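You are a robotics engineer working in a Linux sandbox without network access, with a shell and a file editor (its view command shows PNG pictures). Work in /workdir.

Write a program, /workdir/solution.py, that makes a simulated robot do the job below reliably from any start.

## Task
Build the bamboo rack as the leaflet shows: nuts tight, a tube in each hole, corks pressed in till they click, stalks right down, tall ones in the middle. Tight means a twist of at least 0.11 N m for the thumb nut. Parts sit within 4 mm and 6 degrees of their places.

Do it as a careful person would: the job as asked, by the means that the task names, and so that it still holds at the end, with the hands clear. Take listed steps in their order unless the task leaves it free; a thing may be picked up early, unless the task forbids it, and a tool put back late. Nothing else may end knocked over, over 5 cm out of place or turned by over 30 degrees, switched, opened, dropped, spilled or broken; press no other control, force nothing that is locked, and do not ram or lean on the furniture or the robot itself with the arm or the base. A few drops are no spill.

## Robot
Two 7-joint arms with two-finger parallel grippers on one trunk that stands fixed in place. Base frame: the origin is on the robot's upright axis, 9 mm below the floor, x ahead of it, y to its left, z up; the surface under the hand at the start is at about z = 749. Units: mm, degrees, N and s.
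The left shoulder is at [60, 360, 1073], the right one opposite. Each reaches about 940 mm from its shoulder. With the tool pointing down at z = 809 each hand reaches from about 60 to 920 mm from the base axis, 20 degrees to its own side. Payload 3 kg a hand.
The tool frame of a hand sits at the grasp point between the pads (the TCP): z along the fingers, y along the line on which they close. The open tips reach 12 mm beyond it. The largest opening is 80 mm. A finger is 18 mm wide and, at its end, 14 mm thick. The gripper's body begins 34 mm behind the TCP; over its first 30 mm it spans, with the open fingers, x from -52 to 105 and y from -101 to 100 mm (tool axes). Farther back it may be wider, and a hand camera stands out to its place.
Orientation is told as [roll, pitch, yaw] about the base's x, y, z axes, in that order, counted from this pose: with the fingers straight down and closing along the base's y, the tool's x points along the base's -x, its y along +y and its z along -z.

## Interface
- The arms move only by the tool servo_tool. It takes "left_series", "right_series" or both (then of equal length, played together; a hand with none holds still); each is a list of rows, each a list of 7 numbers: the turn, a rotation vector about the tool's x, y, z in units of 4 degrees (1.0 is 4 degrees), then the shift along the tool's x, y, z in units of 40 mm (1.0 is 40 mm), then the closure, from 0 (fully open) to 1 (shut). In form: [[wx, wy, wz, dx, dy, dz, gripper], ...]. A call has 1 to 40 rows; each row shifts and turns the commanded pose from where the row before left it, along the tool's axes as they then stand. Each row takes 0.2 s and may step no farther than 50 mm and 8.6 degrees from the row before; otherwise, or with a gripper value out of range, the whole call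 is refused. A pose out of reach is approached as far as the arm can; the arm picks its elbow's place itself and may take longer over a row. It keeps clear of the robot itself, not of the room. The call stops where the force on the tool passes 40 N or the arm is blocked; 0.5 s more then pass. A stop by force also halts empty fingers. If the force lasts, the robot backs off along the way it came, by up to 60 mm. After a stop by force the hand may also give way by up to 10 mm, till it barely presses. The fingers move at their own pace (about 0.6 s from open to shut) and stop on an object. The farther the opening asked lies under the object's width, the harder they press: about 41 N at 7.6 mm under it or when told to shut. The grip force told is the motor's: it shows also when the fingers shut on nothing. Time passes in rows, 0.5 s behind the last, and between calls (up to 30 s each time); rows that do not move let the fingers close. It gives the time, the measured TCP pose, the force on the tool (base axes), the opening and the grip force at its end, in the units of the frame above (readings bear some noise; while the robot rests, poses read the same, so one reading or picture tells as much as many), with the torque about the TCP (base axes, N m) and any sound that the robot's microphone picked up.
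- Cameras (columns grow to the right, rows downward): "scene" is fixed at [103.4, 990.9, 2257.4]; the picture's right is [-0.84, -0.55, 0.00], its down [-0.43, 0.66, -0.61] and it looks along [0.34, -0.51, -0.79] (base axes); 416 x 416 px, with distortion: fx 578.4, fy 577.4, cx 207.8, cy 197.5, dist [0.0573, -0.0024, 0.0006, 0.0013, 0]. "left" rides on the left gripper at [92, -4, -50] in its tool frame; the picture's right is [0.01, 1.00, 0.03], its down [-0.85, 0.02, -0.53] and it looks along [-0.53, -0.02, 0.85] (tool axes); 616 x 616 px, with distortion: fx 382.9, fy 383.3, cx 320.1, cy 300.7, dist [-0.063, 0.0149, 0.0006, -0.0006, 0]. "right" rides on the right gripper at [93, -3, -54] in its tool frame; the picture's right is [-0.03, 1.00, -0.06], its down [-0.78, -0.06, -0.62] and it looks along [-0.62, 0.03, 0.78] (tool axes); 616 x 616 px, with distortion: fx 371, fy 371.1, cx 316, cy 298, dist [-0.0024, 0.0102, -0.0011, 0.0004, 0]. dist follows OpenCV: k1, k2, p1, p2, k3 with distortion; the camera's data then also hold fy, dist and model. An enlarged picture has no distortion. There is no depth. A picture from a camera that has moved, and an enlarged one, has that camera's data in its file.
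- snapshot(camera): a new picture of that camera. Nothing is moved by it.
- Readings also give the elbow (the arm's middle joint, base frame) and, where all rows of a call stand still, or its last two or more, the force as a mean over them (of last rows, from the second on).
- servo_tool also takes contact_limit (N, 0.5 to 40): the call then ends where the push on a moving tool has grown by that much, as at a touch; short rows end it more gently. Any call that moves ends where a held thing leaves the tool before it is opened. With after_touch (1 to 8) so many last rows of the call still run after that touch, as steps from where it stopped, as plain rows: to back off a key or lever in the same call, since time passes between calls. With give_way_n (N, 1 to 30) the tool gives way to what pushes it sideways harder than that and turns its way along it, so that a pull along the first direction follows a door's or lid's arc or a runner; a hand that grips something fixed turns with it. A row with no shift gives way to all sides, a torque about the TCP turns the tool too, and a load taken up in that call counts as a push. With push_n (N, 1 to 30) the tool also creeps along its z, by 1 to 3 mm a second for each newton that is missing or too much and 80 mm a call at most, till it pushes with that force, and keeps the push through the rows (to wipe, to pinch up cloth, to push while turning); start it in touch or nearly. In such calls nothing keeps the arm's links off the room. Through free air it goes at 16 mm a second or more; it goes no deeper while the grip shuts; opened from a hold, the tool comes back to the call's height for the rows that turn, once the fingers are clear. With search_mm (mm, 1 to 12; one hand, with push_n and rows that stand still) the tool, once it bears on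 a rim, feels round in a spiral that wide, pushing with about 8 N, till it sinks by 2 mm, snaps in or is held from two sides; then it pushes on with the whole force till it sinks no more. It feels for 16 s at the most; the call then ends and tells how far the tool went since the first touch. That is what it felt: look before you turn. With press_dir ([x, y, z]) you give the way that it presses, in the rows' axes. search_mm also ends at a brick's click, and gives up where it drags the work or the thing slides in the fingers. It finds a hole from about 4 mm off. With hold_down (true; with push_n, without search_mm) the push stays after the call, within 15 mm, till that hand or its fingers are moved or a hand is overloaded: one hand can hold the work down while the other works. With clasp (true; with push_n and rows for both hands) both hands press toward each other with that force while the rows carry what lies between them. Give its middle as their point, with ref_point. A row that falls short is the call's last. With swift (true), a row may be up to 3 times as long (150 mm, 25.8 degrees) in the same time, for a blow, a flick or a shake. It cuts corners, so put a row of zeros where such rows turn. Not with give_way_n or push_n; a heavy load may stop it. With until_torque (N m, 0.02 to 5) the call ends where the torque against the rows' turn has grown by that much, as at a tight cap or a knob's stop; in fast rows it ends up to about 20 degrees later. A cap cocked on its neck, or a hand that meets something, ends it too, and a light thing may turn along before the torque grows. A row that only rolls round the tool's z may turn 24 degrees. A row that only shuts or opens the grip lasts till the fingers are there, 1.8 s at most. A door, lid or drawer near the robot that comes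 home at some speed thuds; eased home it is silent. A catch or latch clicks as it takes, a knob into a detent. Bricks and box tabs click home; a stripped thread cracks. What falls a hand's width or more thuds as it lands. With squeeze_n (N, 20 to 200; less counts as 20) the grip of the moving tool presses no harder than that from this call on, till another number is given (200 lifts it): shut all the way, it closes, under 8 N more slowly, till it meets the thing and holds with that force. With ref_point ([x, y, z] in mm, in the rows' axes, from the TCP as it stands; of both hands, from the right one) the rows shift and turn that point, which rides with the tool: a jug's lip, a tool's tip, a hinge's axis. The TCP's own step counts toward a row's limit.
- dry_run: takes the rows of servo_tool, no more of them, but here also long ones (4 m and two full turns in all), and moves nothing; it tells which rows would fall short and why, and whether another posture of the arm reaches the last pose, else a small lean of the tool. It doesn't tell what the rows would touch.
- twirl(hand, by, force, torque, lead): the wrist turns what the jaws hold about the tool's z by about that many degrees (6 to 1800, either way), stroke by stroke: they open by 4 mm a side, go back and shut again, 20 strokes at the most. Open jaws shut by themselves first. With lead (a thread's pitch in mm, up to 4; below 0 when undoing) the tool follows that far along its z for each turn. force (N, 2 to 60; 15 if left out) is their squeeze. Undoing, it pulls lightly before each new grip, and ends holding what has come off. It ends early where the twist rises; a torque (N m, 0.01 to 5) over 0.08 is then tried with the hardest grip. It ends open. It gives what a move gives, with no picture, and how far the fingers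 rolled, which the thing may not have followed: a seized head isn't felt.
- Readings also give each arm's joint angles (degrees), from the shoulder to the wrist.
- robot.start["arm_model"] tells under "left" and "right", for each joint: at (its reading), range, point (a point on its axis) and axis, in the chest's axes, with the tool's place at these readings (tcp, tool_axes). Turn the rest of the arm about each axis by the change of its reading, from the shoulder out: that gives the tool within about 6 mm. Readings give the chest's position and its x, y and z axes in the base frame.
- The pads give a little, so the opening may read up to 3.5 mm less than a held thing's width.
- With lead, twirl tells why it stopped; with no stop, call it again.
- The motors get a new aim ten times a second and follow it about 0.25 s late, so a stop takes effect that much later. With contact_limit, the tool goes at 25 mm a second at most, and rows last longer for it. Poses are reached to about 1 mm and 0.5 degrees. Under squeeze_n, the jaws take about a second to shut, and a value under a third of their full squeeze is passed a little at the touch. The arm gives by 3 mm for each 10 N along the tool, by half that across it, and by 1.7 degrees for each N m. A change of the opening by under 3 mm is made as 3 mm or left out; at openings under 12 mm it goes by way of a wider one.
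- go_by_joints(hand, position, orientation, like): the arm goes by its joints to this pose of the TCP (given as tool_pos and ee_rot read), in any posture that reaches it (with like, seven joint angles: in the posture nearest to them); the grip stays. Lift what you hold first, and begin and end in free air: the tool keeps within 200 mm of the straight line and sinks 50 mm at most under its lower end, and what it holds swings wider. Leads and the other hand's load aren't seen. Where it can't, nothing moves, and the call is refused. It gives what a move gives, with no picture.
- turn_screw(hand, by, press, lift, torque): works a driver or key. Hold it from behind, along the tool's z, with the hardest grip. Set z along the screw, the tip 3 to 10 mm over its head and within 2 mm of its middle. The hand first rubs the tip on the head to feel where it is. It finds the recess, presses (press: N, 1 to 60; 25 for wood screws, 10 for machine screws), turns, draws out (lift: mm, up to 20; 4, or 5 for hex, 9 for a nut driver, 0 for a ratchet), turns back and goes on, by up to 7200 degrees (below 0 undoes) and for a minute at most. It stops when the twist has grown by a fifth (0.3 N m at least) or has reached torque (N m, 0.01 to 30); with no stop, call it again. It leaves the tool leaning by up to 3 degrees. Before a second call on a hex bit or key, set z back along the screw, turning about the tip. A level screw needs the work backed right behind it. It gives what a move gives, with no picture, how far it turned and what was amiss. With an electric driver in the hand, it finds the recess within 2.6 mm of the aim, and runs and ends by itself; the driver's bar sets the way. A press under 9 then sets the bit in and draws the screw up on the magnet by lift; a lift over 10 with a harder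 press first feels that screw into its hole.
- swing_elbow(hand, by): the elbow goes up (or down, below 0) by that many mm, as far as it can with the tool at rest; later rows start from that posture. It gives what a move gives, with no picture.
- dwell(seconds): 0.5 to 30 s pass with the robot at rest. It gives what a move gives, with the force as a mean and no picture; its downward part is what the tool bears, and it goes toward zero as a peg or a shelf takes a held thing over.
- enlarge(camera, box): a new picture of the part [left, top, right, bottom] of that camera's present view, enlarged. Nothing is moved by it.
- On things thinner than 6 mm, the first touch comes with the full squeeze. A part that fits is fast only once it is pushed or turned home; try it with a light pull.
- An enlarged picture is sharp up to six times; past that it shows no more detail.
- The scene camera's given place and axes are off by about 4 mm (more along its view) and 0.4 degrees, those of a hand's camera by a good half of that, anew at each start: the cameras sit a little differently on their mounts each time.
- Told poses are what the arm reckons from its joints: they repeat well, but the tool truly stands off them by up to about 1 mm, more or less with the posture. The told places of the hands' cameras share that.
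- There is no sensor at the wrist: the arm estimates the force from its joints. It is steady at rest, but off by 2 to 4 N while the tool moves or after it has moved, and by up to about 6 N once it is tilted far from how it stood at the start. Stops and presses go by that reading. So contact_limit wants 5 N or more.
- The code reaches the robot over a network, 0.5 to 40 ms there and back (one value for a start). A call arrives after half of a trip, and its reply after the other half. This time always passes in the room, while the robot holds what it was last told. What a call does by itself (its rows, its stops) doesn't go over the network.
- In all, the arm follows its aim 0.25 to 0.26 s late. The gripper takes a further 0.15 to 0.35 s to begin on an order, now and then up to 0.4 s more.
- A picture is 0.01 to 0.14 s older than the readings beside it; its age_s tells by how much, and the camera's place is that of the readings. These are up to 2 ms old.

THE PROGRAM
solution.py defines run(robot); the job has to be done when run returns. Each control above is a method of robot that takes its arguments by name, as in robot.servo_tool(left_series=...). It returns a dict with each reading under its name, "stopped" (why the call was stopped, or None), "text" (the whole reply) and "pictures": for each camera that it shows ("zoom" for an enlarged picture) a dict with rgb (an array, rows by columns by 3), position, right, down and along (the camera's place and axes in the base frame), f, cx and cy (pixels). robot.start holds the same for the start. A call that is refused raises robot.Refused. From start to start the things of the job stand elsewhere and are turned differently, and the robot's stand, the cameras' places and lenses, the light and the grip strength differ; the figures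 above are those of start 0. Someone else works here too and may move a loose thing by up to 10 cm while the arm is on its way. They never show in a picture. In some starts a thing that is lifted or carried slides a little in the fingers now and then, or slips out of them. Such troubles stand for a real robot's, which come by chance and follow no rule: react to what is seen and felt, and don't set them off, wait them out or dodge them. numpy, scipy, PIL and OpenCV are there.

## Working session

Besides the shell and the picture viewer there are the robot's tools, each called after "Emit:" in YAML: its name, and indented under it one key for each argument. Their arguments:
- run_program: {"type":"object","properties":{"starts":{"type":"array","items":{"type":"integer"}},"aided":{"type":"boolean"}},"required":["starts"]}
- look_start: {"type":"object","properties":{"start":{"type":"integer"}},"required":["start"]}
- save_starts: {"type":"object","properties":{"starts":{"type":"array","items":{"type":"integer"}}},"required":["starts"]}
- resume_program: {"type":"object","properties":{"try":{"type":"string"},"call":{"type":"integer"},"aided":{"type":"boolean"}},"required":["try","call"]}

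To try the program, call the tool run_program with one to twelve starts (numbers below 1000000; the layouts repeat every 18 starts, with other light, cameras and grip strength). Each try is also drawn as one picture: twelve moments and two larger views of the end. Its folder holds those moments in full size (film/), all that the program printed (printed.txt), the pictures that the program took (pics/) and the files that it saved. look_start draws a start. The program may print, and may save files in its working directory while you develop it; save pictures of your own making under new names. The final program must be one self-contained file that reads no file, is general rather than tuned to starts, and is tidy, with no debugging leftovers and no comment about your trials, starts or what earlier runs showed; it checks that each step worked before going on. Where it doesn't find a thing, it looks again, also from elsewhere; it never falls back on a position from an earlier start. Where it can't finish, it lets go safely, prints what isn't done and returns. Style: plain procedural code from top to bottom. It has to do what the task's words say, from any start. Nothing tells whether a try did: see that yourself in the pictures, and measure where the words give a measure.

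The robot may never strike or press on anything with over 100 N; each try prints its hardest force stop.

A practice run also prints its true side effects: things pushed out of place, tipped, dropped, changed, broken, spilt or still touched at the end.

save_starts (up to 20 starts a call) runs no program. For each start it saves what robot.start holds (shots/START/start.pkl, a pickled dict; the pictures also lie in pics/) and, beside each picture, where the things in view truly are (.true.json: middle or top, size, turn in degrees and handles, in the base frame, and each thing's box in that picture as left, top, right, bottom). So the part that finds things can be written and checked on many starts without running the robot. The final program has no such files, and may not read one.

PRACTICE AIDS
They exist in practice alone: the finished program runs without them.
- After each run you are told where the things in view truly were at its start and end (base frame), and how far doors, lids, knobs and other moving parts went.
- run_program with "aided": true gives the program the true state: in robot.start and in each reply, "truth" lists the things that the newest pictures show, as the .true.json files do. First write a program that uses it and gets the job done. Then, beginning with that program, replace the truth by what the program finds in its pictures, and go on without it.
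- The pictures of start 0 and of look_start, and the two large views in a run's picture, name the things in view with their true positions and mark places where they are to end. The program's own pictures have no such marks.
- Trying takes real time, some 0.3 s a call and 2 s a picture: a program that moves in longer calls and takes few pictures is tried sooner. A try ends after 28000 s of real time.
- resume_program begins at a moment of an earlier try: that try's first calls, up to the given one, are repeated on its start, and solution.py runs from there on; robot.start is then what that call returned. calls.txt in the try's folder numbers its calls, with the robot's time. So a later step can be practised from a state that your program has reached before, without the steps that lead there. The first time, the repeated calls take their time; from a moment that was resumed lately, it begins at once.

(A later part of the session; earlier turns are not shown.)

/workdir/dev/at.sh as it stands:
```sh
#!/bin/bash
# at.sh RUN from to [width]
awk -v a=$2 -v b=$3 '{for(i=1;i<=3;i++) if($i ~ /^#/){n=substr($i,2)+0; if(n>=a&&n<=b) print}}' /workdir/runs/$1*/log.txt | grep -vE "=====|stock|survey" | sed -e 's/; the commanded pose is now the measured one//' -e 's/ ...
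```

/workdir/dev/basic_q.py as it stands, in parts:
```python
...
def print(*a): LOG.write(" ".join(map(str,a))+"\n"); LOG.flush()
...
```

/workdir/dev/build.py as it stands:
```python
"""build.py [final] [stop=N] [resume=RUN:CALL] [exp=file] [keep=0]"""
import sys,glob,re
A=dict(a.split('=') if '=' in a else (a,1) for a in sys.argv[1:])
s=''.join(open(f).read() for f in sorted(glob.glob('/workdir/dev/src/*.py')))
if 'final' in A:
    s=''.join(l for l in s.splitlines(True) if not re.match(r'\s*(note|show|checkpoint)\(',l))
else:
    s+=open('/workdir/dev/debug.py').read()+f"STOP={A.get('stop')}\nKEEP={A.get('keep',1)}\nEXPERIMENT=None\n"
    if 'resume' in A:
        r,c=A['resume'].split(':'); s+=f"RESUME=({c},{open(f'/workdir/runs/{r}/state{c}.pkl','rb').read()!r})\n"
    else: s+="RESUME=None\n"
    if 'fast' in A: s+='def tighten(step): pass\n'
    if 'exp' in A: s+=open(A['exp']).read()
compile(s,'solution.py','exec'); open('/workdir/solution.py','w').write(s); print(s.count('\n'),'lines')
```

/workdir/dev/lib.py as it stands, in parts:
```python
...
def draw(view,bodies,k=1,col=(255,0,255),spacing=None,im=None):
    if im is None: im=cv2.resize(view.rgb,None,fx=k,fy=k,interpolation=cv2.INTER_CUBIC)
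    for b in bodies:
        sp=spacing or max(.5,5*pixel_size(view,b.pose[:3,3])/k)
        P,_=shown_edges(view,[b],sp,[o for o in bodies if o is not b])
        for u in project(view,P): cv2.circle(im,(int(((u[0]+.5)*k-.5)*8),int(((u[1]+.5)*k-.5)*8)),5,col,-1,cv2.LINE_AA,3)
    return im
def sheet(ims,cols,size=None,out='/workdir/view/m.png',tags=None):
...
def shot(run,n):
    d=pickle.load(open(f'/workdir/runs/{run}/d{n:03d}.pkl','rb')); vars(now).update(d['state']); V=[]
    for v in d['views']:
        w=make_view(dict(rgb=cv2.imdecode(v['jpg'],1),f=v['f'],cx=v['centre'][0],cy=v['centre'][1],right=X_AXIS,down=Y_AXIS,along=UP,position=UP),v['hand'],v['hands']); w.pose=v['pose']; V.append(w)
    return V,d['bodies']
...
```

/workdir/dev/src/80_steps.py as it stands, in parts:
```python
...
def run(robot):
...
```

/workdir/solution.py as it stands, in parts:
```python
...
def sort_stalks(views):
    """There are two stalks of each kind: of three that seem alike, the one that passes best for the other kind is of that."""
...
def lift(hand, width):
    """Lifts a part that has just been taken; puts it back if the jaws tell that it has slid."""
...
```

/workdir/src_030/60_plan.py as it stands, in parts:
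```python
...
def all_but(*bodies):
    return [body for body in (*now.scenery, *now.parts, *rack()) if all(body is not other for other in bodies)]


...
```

```bash
cd /workdir; dev/at.sh 037_start75 511 526 130 | grep " r "; dev/at.sh 037_start75 546 560 130 | grep " r "; cp -r dev/src src_037; cd dev; python3 build.py keep=1
```

```text
#511  r 2 [] -> [633.3 -3.8 883.3] e[-0.3 -0.5 1] F[-1.8 0.4 0.8] w27.0 
#512  r 9 [[CL 14]] -> [636.8 -1.5 879.3] e[0.2 0.1 -0] F[-1 -0.3 1.6] w27.0 
#513  r 2 [[CL 14]] -> [637 -1.5 875.1] e[0.4 0.1 0.3] F[-1 -0.5 2] w27.0 
#514  r 2 [[CL 14]] -> [638.3 -0.2 874.3] e[-0.5 0.1 -0] F[-0.7 0.3 0.9] w27.0 
#515  r 16 [[CL 14]] -> [634.1 -3.2 871.4] e[0.2 -0 0.9] F[0.4 -0.1 0.7] w27.0 
#516  r 2 [] -> [634.4 -3.2 870.2] e[0.4 -0 1.4] F[-0.5 0.1 3.1] w27.0 
#517  r 2 [] -> [634.1 -3.3 869.7] e[0.1 -0.1 2.9] F[-2.1 0.6 5.1] w27.0 
#518  r 2 [] -> [634.4 -2.9 869.6] e[0.4 0.3 4.8] F[-1.7 0.1 9] w27.0 
#519  r 2 [] -> [634.7 -2.7 869.4] e[0.7 0.5 6.6] F[-1.8 0.3 12.4] w27.0 
#520  r 2 [] -> [634.7 -2.6 868.2] e[0.7 0.6 7.4] F[-1.8 0.1 14.1] w27.0 
#521  r 2 [] -> [634.9 -2.5 866.3] e[0.9 0.7 7.5] F[-1.9 -0.2 15.3] w27.0 
#522  r 2 [] -> [634.9 -2.6 865.8] e[0.9 0.6 9] F[-1.9 -0.5 17.1] w27.0 
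#523  r 2 [] -> [635.3 -2.2 865.5] e[1.3 1 10.7] F[-2.1 -0.7 20.3] w27.0 
#524  r 2 [] -> [635.4 -1.7 864.4] e[1.4 1.5 11.6] F[-2.7 -0.6 21.7] w27.2 heard: snap
#525  r 4 [] -> [634.3 -3.5 864.1] e[0.3 -0.3 0.2] F[0.3 0.5 3.4] w27.2 
#526  r 2 [] -> [633.8 -3.8 863.2] e[-0.2 -0.6 -0.7] F[-1.1 -0.4 0.6] w42.2 
#548  r 2 [] -> [629.7 -49.4 882.3] e[-0 -0.1 -0.1] F[-1.9 -0.4 -0.1] w27.0 
#549  r 9 [[CL 14]] -> [626.7 -51.3 879.5] e[-0.1 -0.3 0.4] F[-2 0.8 1.4] w27.0 
#550  r 2 [[CL 14]] -> [626.7 -51.3 874.6] e[-0.1 -0.3 0] F[-0.7 0.6 0.7] w27.0 
#551  r 2 [[CL 14]] -> [624.5 -52.8 874.4] e[-0 -0.5 0.3] F[-1.4 0 0.3] w27.0 
#552  r 16 [[CL 14]] -> [629.7 -49.9 870.5] e[0.2 -0.4 -0.1] F[-1.2 0.1 0.7] w27.0 
#553  r 2 [] -> [630.2 -49.5 870.2] e[0.7 0.1 1.7] F[-0.7 0.6 3.3] w27.0 
#554  r 2 [] -> [631 -48.8 869.6] e[1.5 0.8 3.1] F[-0.7 0 7.8] w27.0 
#555  r 2 [] -> [631.2 -48.7 869.5] e[1.7 0.9 5] F[-1.5 0.2 10.5] w27.0 
#556  r 2 [] -> [631.4 -48.3 869.3] e[1.9 1.3 6.8] F[-1.6 0.4 13.3] w27.0 
#557  r 2 [] -> [631.3 -48.4 867.4] e[1.8 1.2 6.9] F[-1.7 0.3 13.7] w27.0 
#558  r 2 [] -> [631.7 -48.2 865.8] e[2.2 1.4 7.3] F[-2.2 0.2 13.7] w26.8 
#559  r 2 [] -> [631.8 -48.1 864.4] e[2.3 1.5 7.9] F[-2.9 0.4 17] w26.5 heard: snap
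#560  r 3 [] -> [630 -48.8 864.9] e[0.5 0.8 1] F[-2.3 1 3.5] w26.5 
2070 lines
```

```bash
cd /workdir; tail -4 solution.py | cut -c1-100
```

```text
STOP=None
KEEP=1
EXPERIMENT=None
RESUME=None
```

Emit:
run_program:
  starts: [73,80,81]

```text
start 73: the program ran to its end; ended at 1455 s after 616 calls; force stops 0; side effects: none; picture: runs/038_start73/film.png
truly, at the start (base frame, mm): rack base middle [726.0, 21.0, 794.0], turned -17.0 degrees; brass sleeve middle [731.0, 337.0, 781.0], turned -82.0 degrees; brass sleeve middle [606.0, 292.0, 781.0], turned -79.0 degrees; tube rail middle [687.0, 350.0, 770.0], turned -96.0 degrees; glass tube middle [761.0, 460.0, 805.0], turned 20.0 degrees; glass tube middle [753.0, 410.0, 805.0], turned 3.0 degrees; glass tube middle [852.0, 338.0, 797.0], turned -73.0 degrees; glass tube middle [741.0, 298.0, 805.0], turned 40.0 degrees; short bamboo stalk middle [801.0, -130.0, 760.0], turned 81.0 degrees; tall bamboo stalk middle [781.0, -248.0, 862.0], turned 90.0 degrees; tall bamboo stalk middle [832.0, -376.0, 763.0], turned -41.0 degrees; short bamboo stalk middle [792.0, -325.0, 846.0], turned 165.0 degrees; thumb nut middle [616.0, -136.0, 762.0], turned 158.0 degrees; thumb nut middle [609.0, -279.0, 762.0], turned -38.0 degrees; cork middle [683.0, -139.0, 766.0], turned 47.0 degrees; cork middle [695.0, -235.0, 766.0], turned 130.0 degrees
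truly, at the end (base frame, mm): rack base middle [669.0, 43.0, 794.0], turned -58.0 degrees; brass sleeve middle [729.0, -55.0, 794.0], turned -170.0 degrees; tube rail middle [669.0, 43.0, 823.0], turned -58.0 degrees; glass tube middle [682.0, 20.0, 809.0], turned -13.0 degrees; glass tube middle [655.0, 65.0, 809.0], turned -62.0 degrees; glass tube middle [709.0, -22.0, 809.0], turned -104.0 degrees; glass tube middle [628.0, 108.0, 809.0], turned 30.0 degrees; short bamboo stalk middle [709.0, -22.0, 854.0], turned -150.0 degrees; tall bamboo stalk middle [655.0, 66.0, 871.0], turned 120.0 degrees; tall bamboo stalk middle [682.0, 20.0, 871.0], turned 160.0 degrees; short bamboo stalk middle [629.0, 109.0, 855.0], turned 75.0 degrees; thumb nut middle [729.0, -55.0, 834.0], turned -20.0 degrees; thumb nut middle [608.0, 142.0, 834.0], turned 180.0 degrees; cork middle [682.0, 20.0, 860.0], turned 93.0 degrees; cork middle [655.0, 65.0, 860.0], turned -179.0 degrees; cork middle [628.0, 108.0, 860.0], turned -25.0 degrees
Trying again: the sleeve slipped out
Trying again: the short stalk would not go in
The rack is built.

start 80: the program ran to its end; ended at 1488 s after 650 calls; force stops 0; side effects: none; picture: runs/038_start80/film.png
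truly, at the start (base frame, mm): rack base middle [717.0, 173.0, 780.0], turned -156.0 degrees; brass sleeve middle [571.0, 407.0, 767.0], turned 74.0 degrees; brass sleeve middle [541.0, 345.0, 759.0], turned -15.0 degrees; tube rail middle [674.0, 438.0, 756.0], turned -80.0 degrees; glass tube middle [780.0, 564.0, 791.0], turned 130.0 degrees; glass tube middle [717.0, 475.0, 791.0], turned -65.0 degrees; glass tube middle [813.0, 445.0, 791.0], turned 108.0 degrees; glass tube middle [831.0, 362.0, 791.0], turned 11.0 degrees; short bamboo stalk middle [797.0, -37.0, 750.0], turned -52.0 degrees; tall bamboo stalk middle [780.0, -163.0, 753.0], turned -87.0 degrees; tall bamboo stalk middle [811.0, -188.0, 847.0], turned -9.0 degrees; short bamboo stalk middle [817.0, -235.0, 830.0], turned 77.0 degrees; thumb nut middle [600.0, -100.0, 741.0], turned -60.0 degrees; thumb nut middle [660.0, -254.0, 749.0], turned 9.0 degrees; cork middle [705.0, -26.0, 745.0], turned -142.0 degrees; cork middle [731.0, -123.0, 753.0], turned -22.0 degrees
truly, at the end (base frame, mm): rack base middle [697.0, 182.0, 780.0], turned -137.0 degrees; brass sleeve middle [614.0, 105.0, 780.0], turned 47.0 degrees; brass sleeve middle [781.0, 258.0, 780.0], turned -13.0 degrees; tube rail middle [697.0, 182.0, 809.0], turned 43.0 degrees; glass tube middle [714.0, 199.0, 795.0], turned 118.0 degrees; glass tube middle [752.0, 234.0, 795.0], turned -76.0 degrees; glass tube middle [678.0, 166.0, 795.0], turned 97.0 degrees; glass tube middle [641.0, 130.0, 795.0], turned 13.0 degrees; short bamboo stalk middle [752.0, 235.0, 839.0], turned 3.0 degrees; tall bamboo stalk middle [714.0, 199.0, 856.0], turned 58.0 degrees; tall bamboo stalk middle [678.0, 167.0, 856.0], turned -162.0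 degrees; short bamboo stalk middle [642.0, 129.0, 839.0], turned 106.0 degrees; thumb nut middle [780.0, 259.0, 819.0], turned -73.0 degrees; thumb nut middle [614.0, 105.0, 819.0], turned 43.0 degrees; cork middle [752.0, 234.0, 845.0], turned -122.0 degrees; cork middle [714.0, 199.0, 845.0], turned 48.0 degrees
Trying again: the tall stalk slipped out
The rack is built.

start 81: the program ran to its end; ended at 1496 s after 667 calls; force stops 0; side effects: none; picture: runs/038_start81/film.png
truly, at the start (base frame, mm): rack base middle [713.0, -29.0, 794.0], turned 161.0 degrees; brass sleeve middle [856.0, 253.0, 781.0], turned 119.0 degrees; brass sleeve middle [647.0, 355.0, 781.0], turned 14.0 degrees; tube rail middle [734.0, 328.0, 771.0], turned -89.0 degrees; glass tube middle [859.0, 430.0, 805.0], turned -131.0 degrees; glass tube middle [855.0, 348.0, 805.0], turned -34.0 degrees; glass tube middle [793.0, 322.0, 805.0], turned -164.0 degrees; glass tube middle [867.0, 216.0, 805.0], turned -62.0 degrees; short bamboo stalk middle [781.0, -250.0, 845.0], turned 116.0 degrees; tall bamboo stalk middle [755.0, -288.0, 768.0], turned -162.0 degrees; tall bamboo stalk middle [820.0, -429.0, 764.0], turned 82.0 degrees; short bamboo stalk middle [803.0, -344.0, 845.0], turned 56.0 degrees; thumb nut middle [623.0, -316.0, 763.0], turned -85.0 degrees; thumb nut middle [565.0, -376.0, 755.0], turned -14.0 degrees; cork middle [659.0, -249.0, 767.0], turned 1.0 degrees; cork middle [649.0, -354.0, 767.0], turned 162.0 degrees
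truly, at the end (base frame, mm): rack base middle [649.0, -5.0, 794.0], turned 99.0 degrees; brass sleeve middle [667.0, -117.0, 795.0], turned 8.0 degrees; tube rail middle [649.0, -5.0, 823.0], turned -81.0 degrees; glass tube middle [662.0, -79.0, 809.0], turned -175.0 degrees; glass tube middle [654.0, -30.0, 809.0], turned -73.0 degrees; glass tube middle [644.0, 20.0, 809.0], turned 164.0 degrees; glass tube middle [636.0, 69.0, 809.0], turned -96.0 degrees; short bamboo stalk middle [662.0, -79.0, 853.0], turned 145.0 degrees; tall bamboo stalk middle [653.0, -30.0, 870.0], turned 99.0 degrees; tall bamboo stalk middle [645.0, 21.0, 870.0], turned 122.0 degrees; short bamboo stalk middle [637.0, 69.0, 853.0], turned -34.0 degrees; thumb nut middle [667.0, -116.0, 834.0], turned 39.0 degrees; thumb nut middle [631.0, 107.0, 834.0], turned 105.0 degrees; cork middle [654.0, -30.0, 859.0], turned 41.0 degrees; cork middle [636.0, 69.0, 859.0], turned -151.0 degrees; cork middle [662.0, -79.0, 859.0], turned 164.0 degrees
Trying again: the rail slipped out
Trying again: the tube slipped out
The rack is built.
```

```bash
cd /workdir; python3 dev/sm.py 038
```

```text
== 038_start73 [survey 29] s0.87 [slid 0.87 [-0.94 #56] 
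#56 sleeve L l0 h43 s0.87 m0.86/0.84/0.84 i58.3#73 i-0.3#75 p0.80/0.2 
#79 sleeve L l45 h42 s0.84 <thud #87> [): the held thing left the tool; the commanded pose is now the measure #87] [SETBACK the sleeve slipped out #87] ~ [rack 0.84 <[667.9 #129] p0.06/1.4 [stock 16] 
#129 sleeve L l-45 h42 s0.84 ~ m0.84/0.83/0.85 i58.4#147 i0.5#149 p0.88/0.2 
#153 rail L l0 h7 s0.95 m0.73/0.55/0.61 i0.3 p0.82/0.5 
#177 nut R l0 h14 s0.80 m0.57/0.77/0.71 i1.2 p0.71/6.2 p0.68/6.6 tw1020 T0.85 p0.72/3.3 tw890 T0.84 p0.70/1.3 tw390! T0.74 p0.65/0.4 q0.16 q0.21 T0.78 
#237 nut R l0 h14 s0.78 m0.56/0.65/0.64 i1.7 p0.71/6.3 p0.72/6.8 tw1010 T0.85 p0.71/3.2 tw900 T0.86 p0.70/0.7 tw400! T0.74 p0.72/0.2 q0.16 q0.09 q0.33 T0.82 
#298 tube L l0 h89 s0.73 m0.76/0.76/0.79 i-0.3 p0.77/-0.6 
#319 tube L l0 h89 s0.74 m0.67/0.72/0.75 i-0.4 p0.74/-0.8 
#340 tube L l0 h89 s0.81 m0.72/0.72/0.75 i-0.6 p0.77/-0.9 
#361 tube L l0 h89 s0.77 m0.75/0.71/0.77 i-0.0 p0.80/-0.7 
#382 cork R l0 h21 s0.86 ~ m0.45/0.66/0.67 i1.7 <snap #411> p0.82/1.0 
#416 cork R l0 h21 s0.88 m0.44/0.65/0.56 i1.2 <snap #440> p0.85/0.4 
#445 cork R l0 h21 s0.88 m0.45/0.63/0.59 i1.8 <snap #470> p0.88/0.3 
#475 cork R l-15 h23 s0.87 m0.47/0.58/0.55 i2.3 <snap #499> p0.80/0.6 
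#504 short stalk R l75 h122 s0.65 m0.71/0.71/0.78 i105.6#524 [SETBACK the short stalk would not go in #525] m0.72/0.71/0.72 i0.3#532 p0.60/-0.6 
#536 tall stalk R l60 h157 s0.64 m0.61/0.35/0.37 i1.0 p0.63/-2.1 
#557 tall stalk R l75 h156 s0.80(-2,-1) m0.61/0.54/0.72 i1.3 p0.68/-1.1 
#578 short stalk R l90 h87 RELAY s0.74 
#591 short stalk R l75 h122 s0.82 m0.50/0.38/0.54 i1.1 p0.64/-2.3 
END real 1594 sim 1455

== 038_start80 [survey 29] s0.84 [slid 0.82 [1.05 #56] 
#56 sleeve L l0 h42 s0.85 m0.79/0.85/0.84 i0.7 p0.86/0.4 
#75 sleeve L l0 h42 s0.89 m0.85/0.88/0.88 i0.5 p0.89/0.3 
#96 rail L l0 h7 s0.92 ~ m0.69/0.68/0.61 i0.5 p0.75/0.7 
#122 nut L l0 h14 s0.76 m0.57/0.85/0.84 i1.6 p0.54/6.5 p0.57/6.3 tw930 T0.65 p0.56/4.0 tw900 T0.64 p0.58/1.6 tw622! T0.59 p0.70/-0.1 q0.00 q0.10 q0.07 T0.62 p0.66/0.0 q0.14 q0.23 q0.19 T0.76 
#201 nut R l0 h14 s0.75 m0.61/0.76/0.73 i1.5 p0.74/6.4 p0.69/6.6 tw1020 T0.83 p0.71/3.5 tw900 T0.86(0,-3,0.2) p0.70/1.6 tw569! T0.77 p0.66/-0.1 q0.08 q0.07 q0.09 T0.78 p0.64/0.1 q0.08 q-0.05 q0.17 T0.86 p0.64/-0.1 q0.24 T0.85 
#288 tube L l0 h87 s0.67 m0.64/0.78/0.80 i0.3 p0.72/-0.9 
#309 tube L l0 h87 s0.75 m0.59/0.71/0.76 i-0.9 p0.74/-1.0 
#326 tube L l0 h87 s0.66 m0.52/0.65/0.65 i0.4 p0.75/-0.8 
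#347 tube L l0 h87 s0.51 m0.60/0.62/0.63 i0.5 p0.69/-0.6 
#364 cork L l0 h21 s0.88 m0.49/0.55/0.55 i0.7 <snap #390> p0.73/0.6 
#395 cork L l-15 h23 s0.89 m0.53/0.55/0.54 i1.9 <snap #420> p0.75/0.5 
#425 cork R l-15 h23 s0.85 m0.63/0.58/0.57 i1.1 <snap #453> p0.82/0.5 
#458 cork R l0 h21 s0.92 <thud #463> m0.45/0.58/0.46 i1.9 <snap #482> p0.84/0.4 
#487 short stalk L l75 h120 s0.81(-3,-0) m0.63/0.51/0.65 i0.9 p0.52/-0.9 
#512 tall stalk R l75 h153 s0.79 [): the held thing left the tool; the commanded pose is now the measure #519] [SETBACK the tall stalk slipped out #519] [rack 0.75 <[697.5 #559] p-0.06/-1.8 p-0.00/-1.7 p0.03/-2.1 [stock 3] 
#559 tall stalk R l90 h152 s0.77 m0.67/0.55/0.77 i-0.3 p0.63/-1.6 
#580 short stalk R l90 h119 s0.68(-1,-3) m0.76/0.52/0.67 i0.7 p0.53/-1.7 
#603 tall stalk R l135 h47 RELAY ~ s0.75 
#620 tall stalk L l90 h122 s0.81 m0.76/0.57/0.71 i0.2 p0.61/-2.0 
END real 1599 sim 1488

== 038_start81 [survey 29] s0.88 [slid 0.85 [-1.48 #56] 
#56 sleeve L l0 h42 s0.85 m0.84/0.80/0.80 i-0.1 p0.86/0.1 
#75 tube L l-15 h87 RELAY s0.62 
#87 sleeve L l-15 h42 s0.84 m0.82/0.83/0.83 i57.1#104 i0.5#106 p0.84/0.4 
#110 rail L l12 h7 s0.90 [: the held thing left the tool; the commanded pose is now the measured #118] [SETBACK the rail slipped out #118] [rack 0.82 <[651 #158] p0.07/20.0 [stock 15] 
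#158 rail L l0 h7 s0.89 m0.71/0.56/0.64 i0.6 p0.84/0.2 
#180 nut R l0 h14 s0.67 m0.55/0.69/0.56 i0.7 p0.67/6.0 p0.61/5.8 tw1020 T0.81 p0.69/2.5 tw846 T0.76 p0.57/0.5 tw171! T0.79 p0.64/0.0 q-0.03 q0.06 q0.06 T0.78 p0.63/0.3 q0.22 q0.17 T0.79 
#256 nut R l0 h14 s0.68 m0.71/0.82/0.78 i0.1 p0.74/4.9 p0.61/5.2 tw1020 T0.81(-1,-2,-0.4) p0.63/1.6 tw846 T0.76(0,-4,-1.0) p0.46/0.2 tw133! T0.84 p0.53/-0.1 q0.13 q0.25 T0.83 
#314 tube L l0 h87 s0.66 [: the held thing left the tool; the commanded pose is now the measured #321] [SETBACK the tube slipped out #321] [rack 0.83 <[649.5 #361] p0.09/-2.4 p0.13/25.7 p0.14/13.7 p0.17/-1.8 [stock 12] 
#361 tube L l-15 h87 s0.62 m0.66/0.78/0.79 i0.6 p0.66/-1.0 
#380 tube L l0 h87 s0.64 m0.45/0.65/0.69 i-0.8 p0.68/-0.9 
#401 tube L l-15 h87 s0.53 m0.51/0.60/0.70 i2.9#414 i2.8#416 i2.6#418 p0.63/-1.0 
#422 tube L l-15 h87 s0.70 m0.53/0.61/0.70 i0.7 p0.67/-0.7 
#443 cork R l0 h21 s0.84 ~ m0.54/0.51/0.61 i1.4 <snap #472> p0.73/0.6 
#477 cork R l0 h21 s0.84 m0.46/0.54/0.49 i1.2 <snap #501> p0.76/0.8 
#506 cork R l0 h21 s0.87 m0.56/0.61/0.55 i2.1 <snap #531> p0.75/0.4 
#536 cork R l0 h21 s0.86 m0.50/0.65/0.51 i1.2 <snap #558> p0.69/0.5 
#563 short stalk R l90 h119 s0.67 m0.70/0.68/0.78 m0.74/0.76/0.82 i1.9 p0.56/-1.4 
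#591 tall stalk R l90 h137 s0.75 m0.68/0.64/0.67 i0.8 p0.55/-0.3 
#614 short stalk R l75 h120 s0.67 m0.46/0.39/0.49 i1.1 p0.55/-1.9 
#635 tall stalk R l75 h123 s0.79 ~ ~ m0.48/0.53/0.67 i0.8 p0.59/-0.9 
END real 1653 sim 1496
```

```bash
cd /workdir; cp -r dev/src src_038; dev/at.sh 038_start80 458 466 220; grep " survey \| stock " runs/038_start80/log.txt | grep -o "\[[a-z]* stalk <[^>]*> [0-9.]*\]"; dev/at.sh 038_start73 84 88 200;  grep " stock " runs/038_start73/log.txt | grep -o "\[sleeve <[^>]*> [0-9.]*\]"; dev/at.sh 038_start81 117 119 200;  grep " survey \| stock " runs/038_start81/log.txt | grep -o "\[rail <[^>]*> [0-9.]*\]"
```

```text
#458 registered True 0.57 [0.5 0.5]
#458 in place [cork -25 99.4] 0.82 [0.12 2.11 0.49 -0.52 -0.4 0]
#458 pic 49 check
#458 plan cork right lean 0 [0 0 21.5] pick <[716.3 -204.2 764.3] z[0 0 -1] x-50> 37.9 11.7 put <[641.5 131.4 858.2] z[0 0 -1] x-140> 42.9 8.11 True
#459  r 16 [] -> [716 -204.7 944.1] e[-0.3 -0.5 -0.2] F[0.2 1.4 -2.1] w43.4 
#460  r 6 [] -> [716.3 -204.4 819] e[0 -0.2 -0.3] F[0.7 1.4 0] w38.2 
#461 sighted cork 0.92 [-0.29 1.34 0.03 0 0 0]
#461 pic 50 pick
#462  r 2 [] -> [716.1 -202.6 799.1] e[0.1 0.3 -0.3] F[-0.3 0.8 0.3] w38.2 
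#463  r 10 [[CL 8]] -> [716.2 -202.8 764.3] e[0.2 0.1 -0.1] F[1.4 0.3 1.7] w38.2 heard: thud
#464  r 2 [[squeeze_n 200]] -> [716.2 -202.8 764.4] e[0.1 0.1 0.1] F[1.1 0 1.8] w26.4 
#465  r 5 [] -> [715.7 -202.7 812.7] e[-0.5 0.1 0.3] F[-0.1 1.4 -2] w26.4 
#466  r 38 [] -> [641.8 130.9 937.9] e[0.3 -0.5 0.2] F[0 1.5 0] w26.4 
[short stalk <[816.4 -234.5 745.6] z[0 0 1] x0> 0.73]
[tall stalk <[811.2 -187.6 744.5] z[-0.01 0 1] x0> 0.7]
[short stalk <[865.5 17.3 741.5] z[-0.78 -0.61 0.11] x-43> 0.63]
[tall stalk <[882.9 -155 749.1] z[-1 -0.07 0.05] x-50> 0.57]
[short stalk <[816.8 -234.4 745.7] z[0 0 1] x0> 0.68]
[tall stalk <[881.7 -157.5 748.8] z[-1 -0.08 0.05] x-52> 0.61]
[tall stalk <[762 -214.2 749.1] z[0.99 -0.14 0.01] x78> 0.61]
#84  l 10 [[CL 8]] -> [720.9 339.7 796.9] e[-0.6 0.4 -0.3] F[2.3 -0.3 -1.1] w22.6 
#85  l 2 [[squeeze_n 200]] -> [720.9 339.7 797] e[-0.6 0.4 -0.2] F[2.2 -0.3 -1.1] w12.2 
#86  l 5 [] -> [720.1 340.1 844.7] e[-0.8 0.4 -0.3] F[3.5 0.6 -1] w12.2 
#87  l 38 [] -> [806 58.2 955.6] e[73.3 97.9 35.9] F[1.5 -1.6 -1.5] w0.0 heard: thud | st 26: the held thing left the tool
#87 SETBACK the sleeve slipped out
#88  l 20 [] -> [380.3 520.4 1149.3] e[0.3 0.4 -0.7] F[2.3 -0.4 1.1] w0.0 
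[sleeve <[828.1 78 754.1] z[0.49 0.87 0] x60> 0.73]
#117  l 5 [] -> [734.6 276.6 820.8] e[0 -0.4 -0.3] F[0.4 -0.2 0.5] w41.8 
#118  l 24 [] -> [735.3 261.6 871.3] e[74.6 309.9 0.5] F[-1.2 0.2 0.5] w0.3 st 5: the held thing left the tool
#118 SETBACK the rail slipped out
#119  l 16 [] -> [380.5 520.4 1149.9] e[0.5 0.4 -0.1] F[-0.2 -0.5 0] w0.0 
[rail <[733.2 328.3 765.8] z[0 0 1] x-89> 0.91]
[rail <[735.2 319.2 765.8] z[0 0 1] x-89> 0.9]
```

```bash
cd /workdir/dev; cat > t14.py <<'E'
from lib import *
V,B=shot('038_start80',50); a=draw(V[0],all_but())
V,B=shot('038_start80',47); b=draw(V[0],all_but())
sheet([b,a],2,600)
E
python3 t14.py
```

```text
(no output)
```

View /workdir/view/m.png

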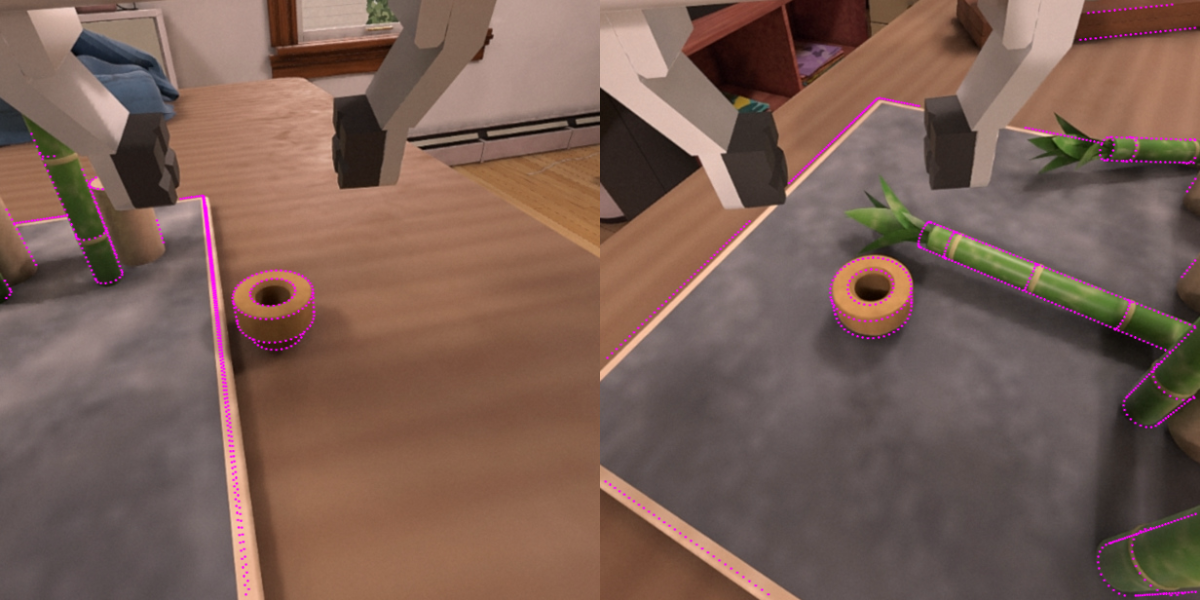

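```bash
cd /workdir; ls runs/038_start80 | grep -v "^d0\|^state"; cat > dev/an.py <<'E'
"""an.py RUN : only the lines of sm.py with something unusual, plus the nuts' twists"""
import sys,subprocess,re
for l in subprocess.run(['python3','/workdir/dev/sm.py',sys.argv[1]],capture_output=True,text=True).stdout.split('\n'):
    if not l: continue
    if l.startswith('=='): print('\n'+l[:36],end=' '); 
    if l.startswith('END'): print('\n '+l,end=''); continue
    k=re.sub(r'<snap #\d+>|\[survey 29\]|\[slid [^\]]*\]','',l)
    odd='[' in k or '<' in k or 'slid' in k or len(re.findall(r' i-?\d',k))>3 or (' cork ' in l and 'snap' not in l and 'RELAY' not in l) or any(float(x)<0.42 for x in re.findall(r' [smpT](-?\d\.\d+)',k)) or 'Error' in l or 'File' in l
    if odd: print('\n '+re.sub(r' T0\.[5-9]\d(\([^)]*\))?| ~','',l)[:420],end='')
    elif ' nut ' in l: print(' q('+' '.join(x[2:] for x in re.findall(r'q(-?\d\.\d+)',l))+')',end='')
print()
E
python3 dev/an.py 038 | head -12
```

```text
calls.txt
film
film.png
log.txt
pics
printed.txt
solution.py

== 038_start73 [survey 29] s0.87 [sl 
 #79 sleeve L l45 h42 s0.84 <thud #87> [): the held thing left the tool; the commanded pose is now the measure #87] [SETBACK the sleeve slipped out #87] [rack 0.84 <[667.9 #129] p0.06/1.4 [stock 16]  q(16 21) q(16 09 33)
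 #504 short stalk R l75 h122 s0.65 m0.71/0.71/0.78 i105.6#524 [SETBACK the short stalk would not go in #525] m0.72/0.71/0.72 i0.3#532 p0.60/-0.6 
 END real 1594 sim 1455
== 038_start80 [survey 29] s0.84 [sl  q(00 10 07 14 23 19) q(08 07 09 08 .05 17 24)
 #458 cork R l0 h21 s0.92 <thud #463> m0.45/0.58/0.46 i1.9 <snap #482> p0.84/0.4 
 #512 tall stalk R l75 h153 s0.79 [): the held thing left the tool; the commanded pose is now the measure #519] [SETBACK the tall stalk slipped out #519] [rack 0.75 <[697.5 #559] p-0.06/-1.8 p-0.00/-1.7 p0.03/-2.1 [stock 3] 
 END real 1599 sim 1488
== 038_start81 [survey 29] s0.88 [sl 
 #110 rail L l12 h7 s0.90 [: the held thing left the tool; the commanded pose is now the measured #118] [SETBACK the rail slipped out #118] [rack 0.82 <[651 #158] p0.07/20.0 [stock 15]  q(.03 06 06 22 17) q(13 25)
 #314 tube L l0 h87 s0.66 [: the held thing left the tool; the commanded pose is now the measured #321] [SETBACK the tube slipped out #321] [rack 0.83 <[649.5 #361] p0.09/-2.4 p0.13/25.7 p0.14/13.7 p0.17/-1.8 [stock 12] 
```

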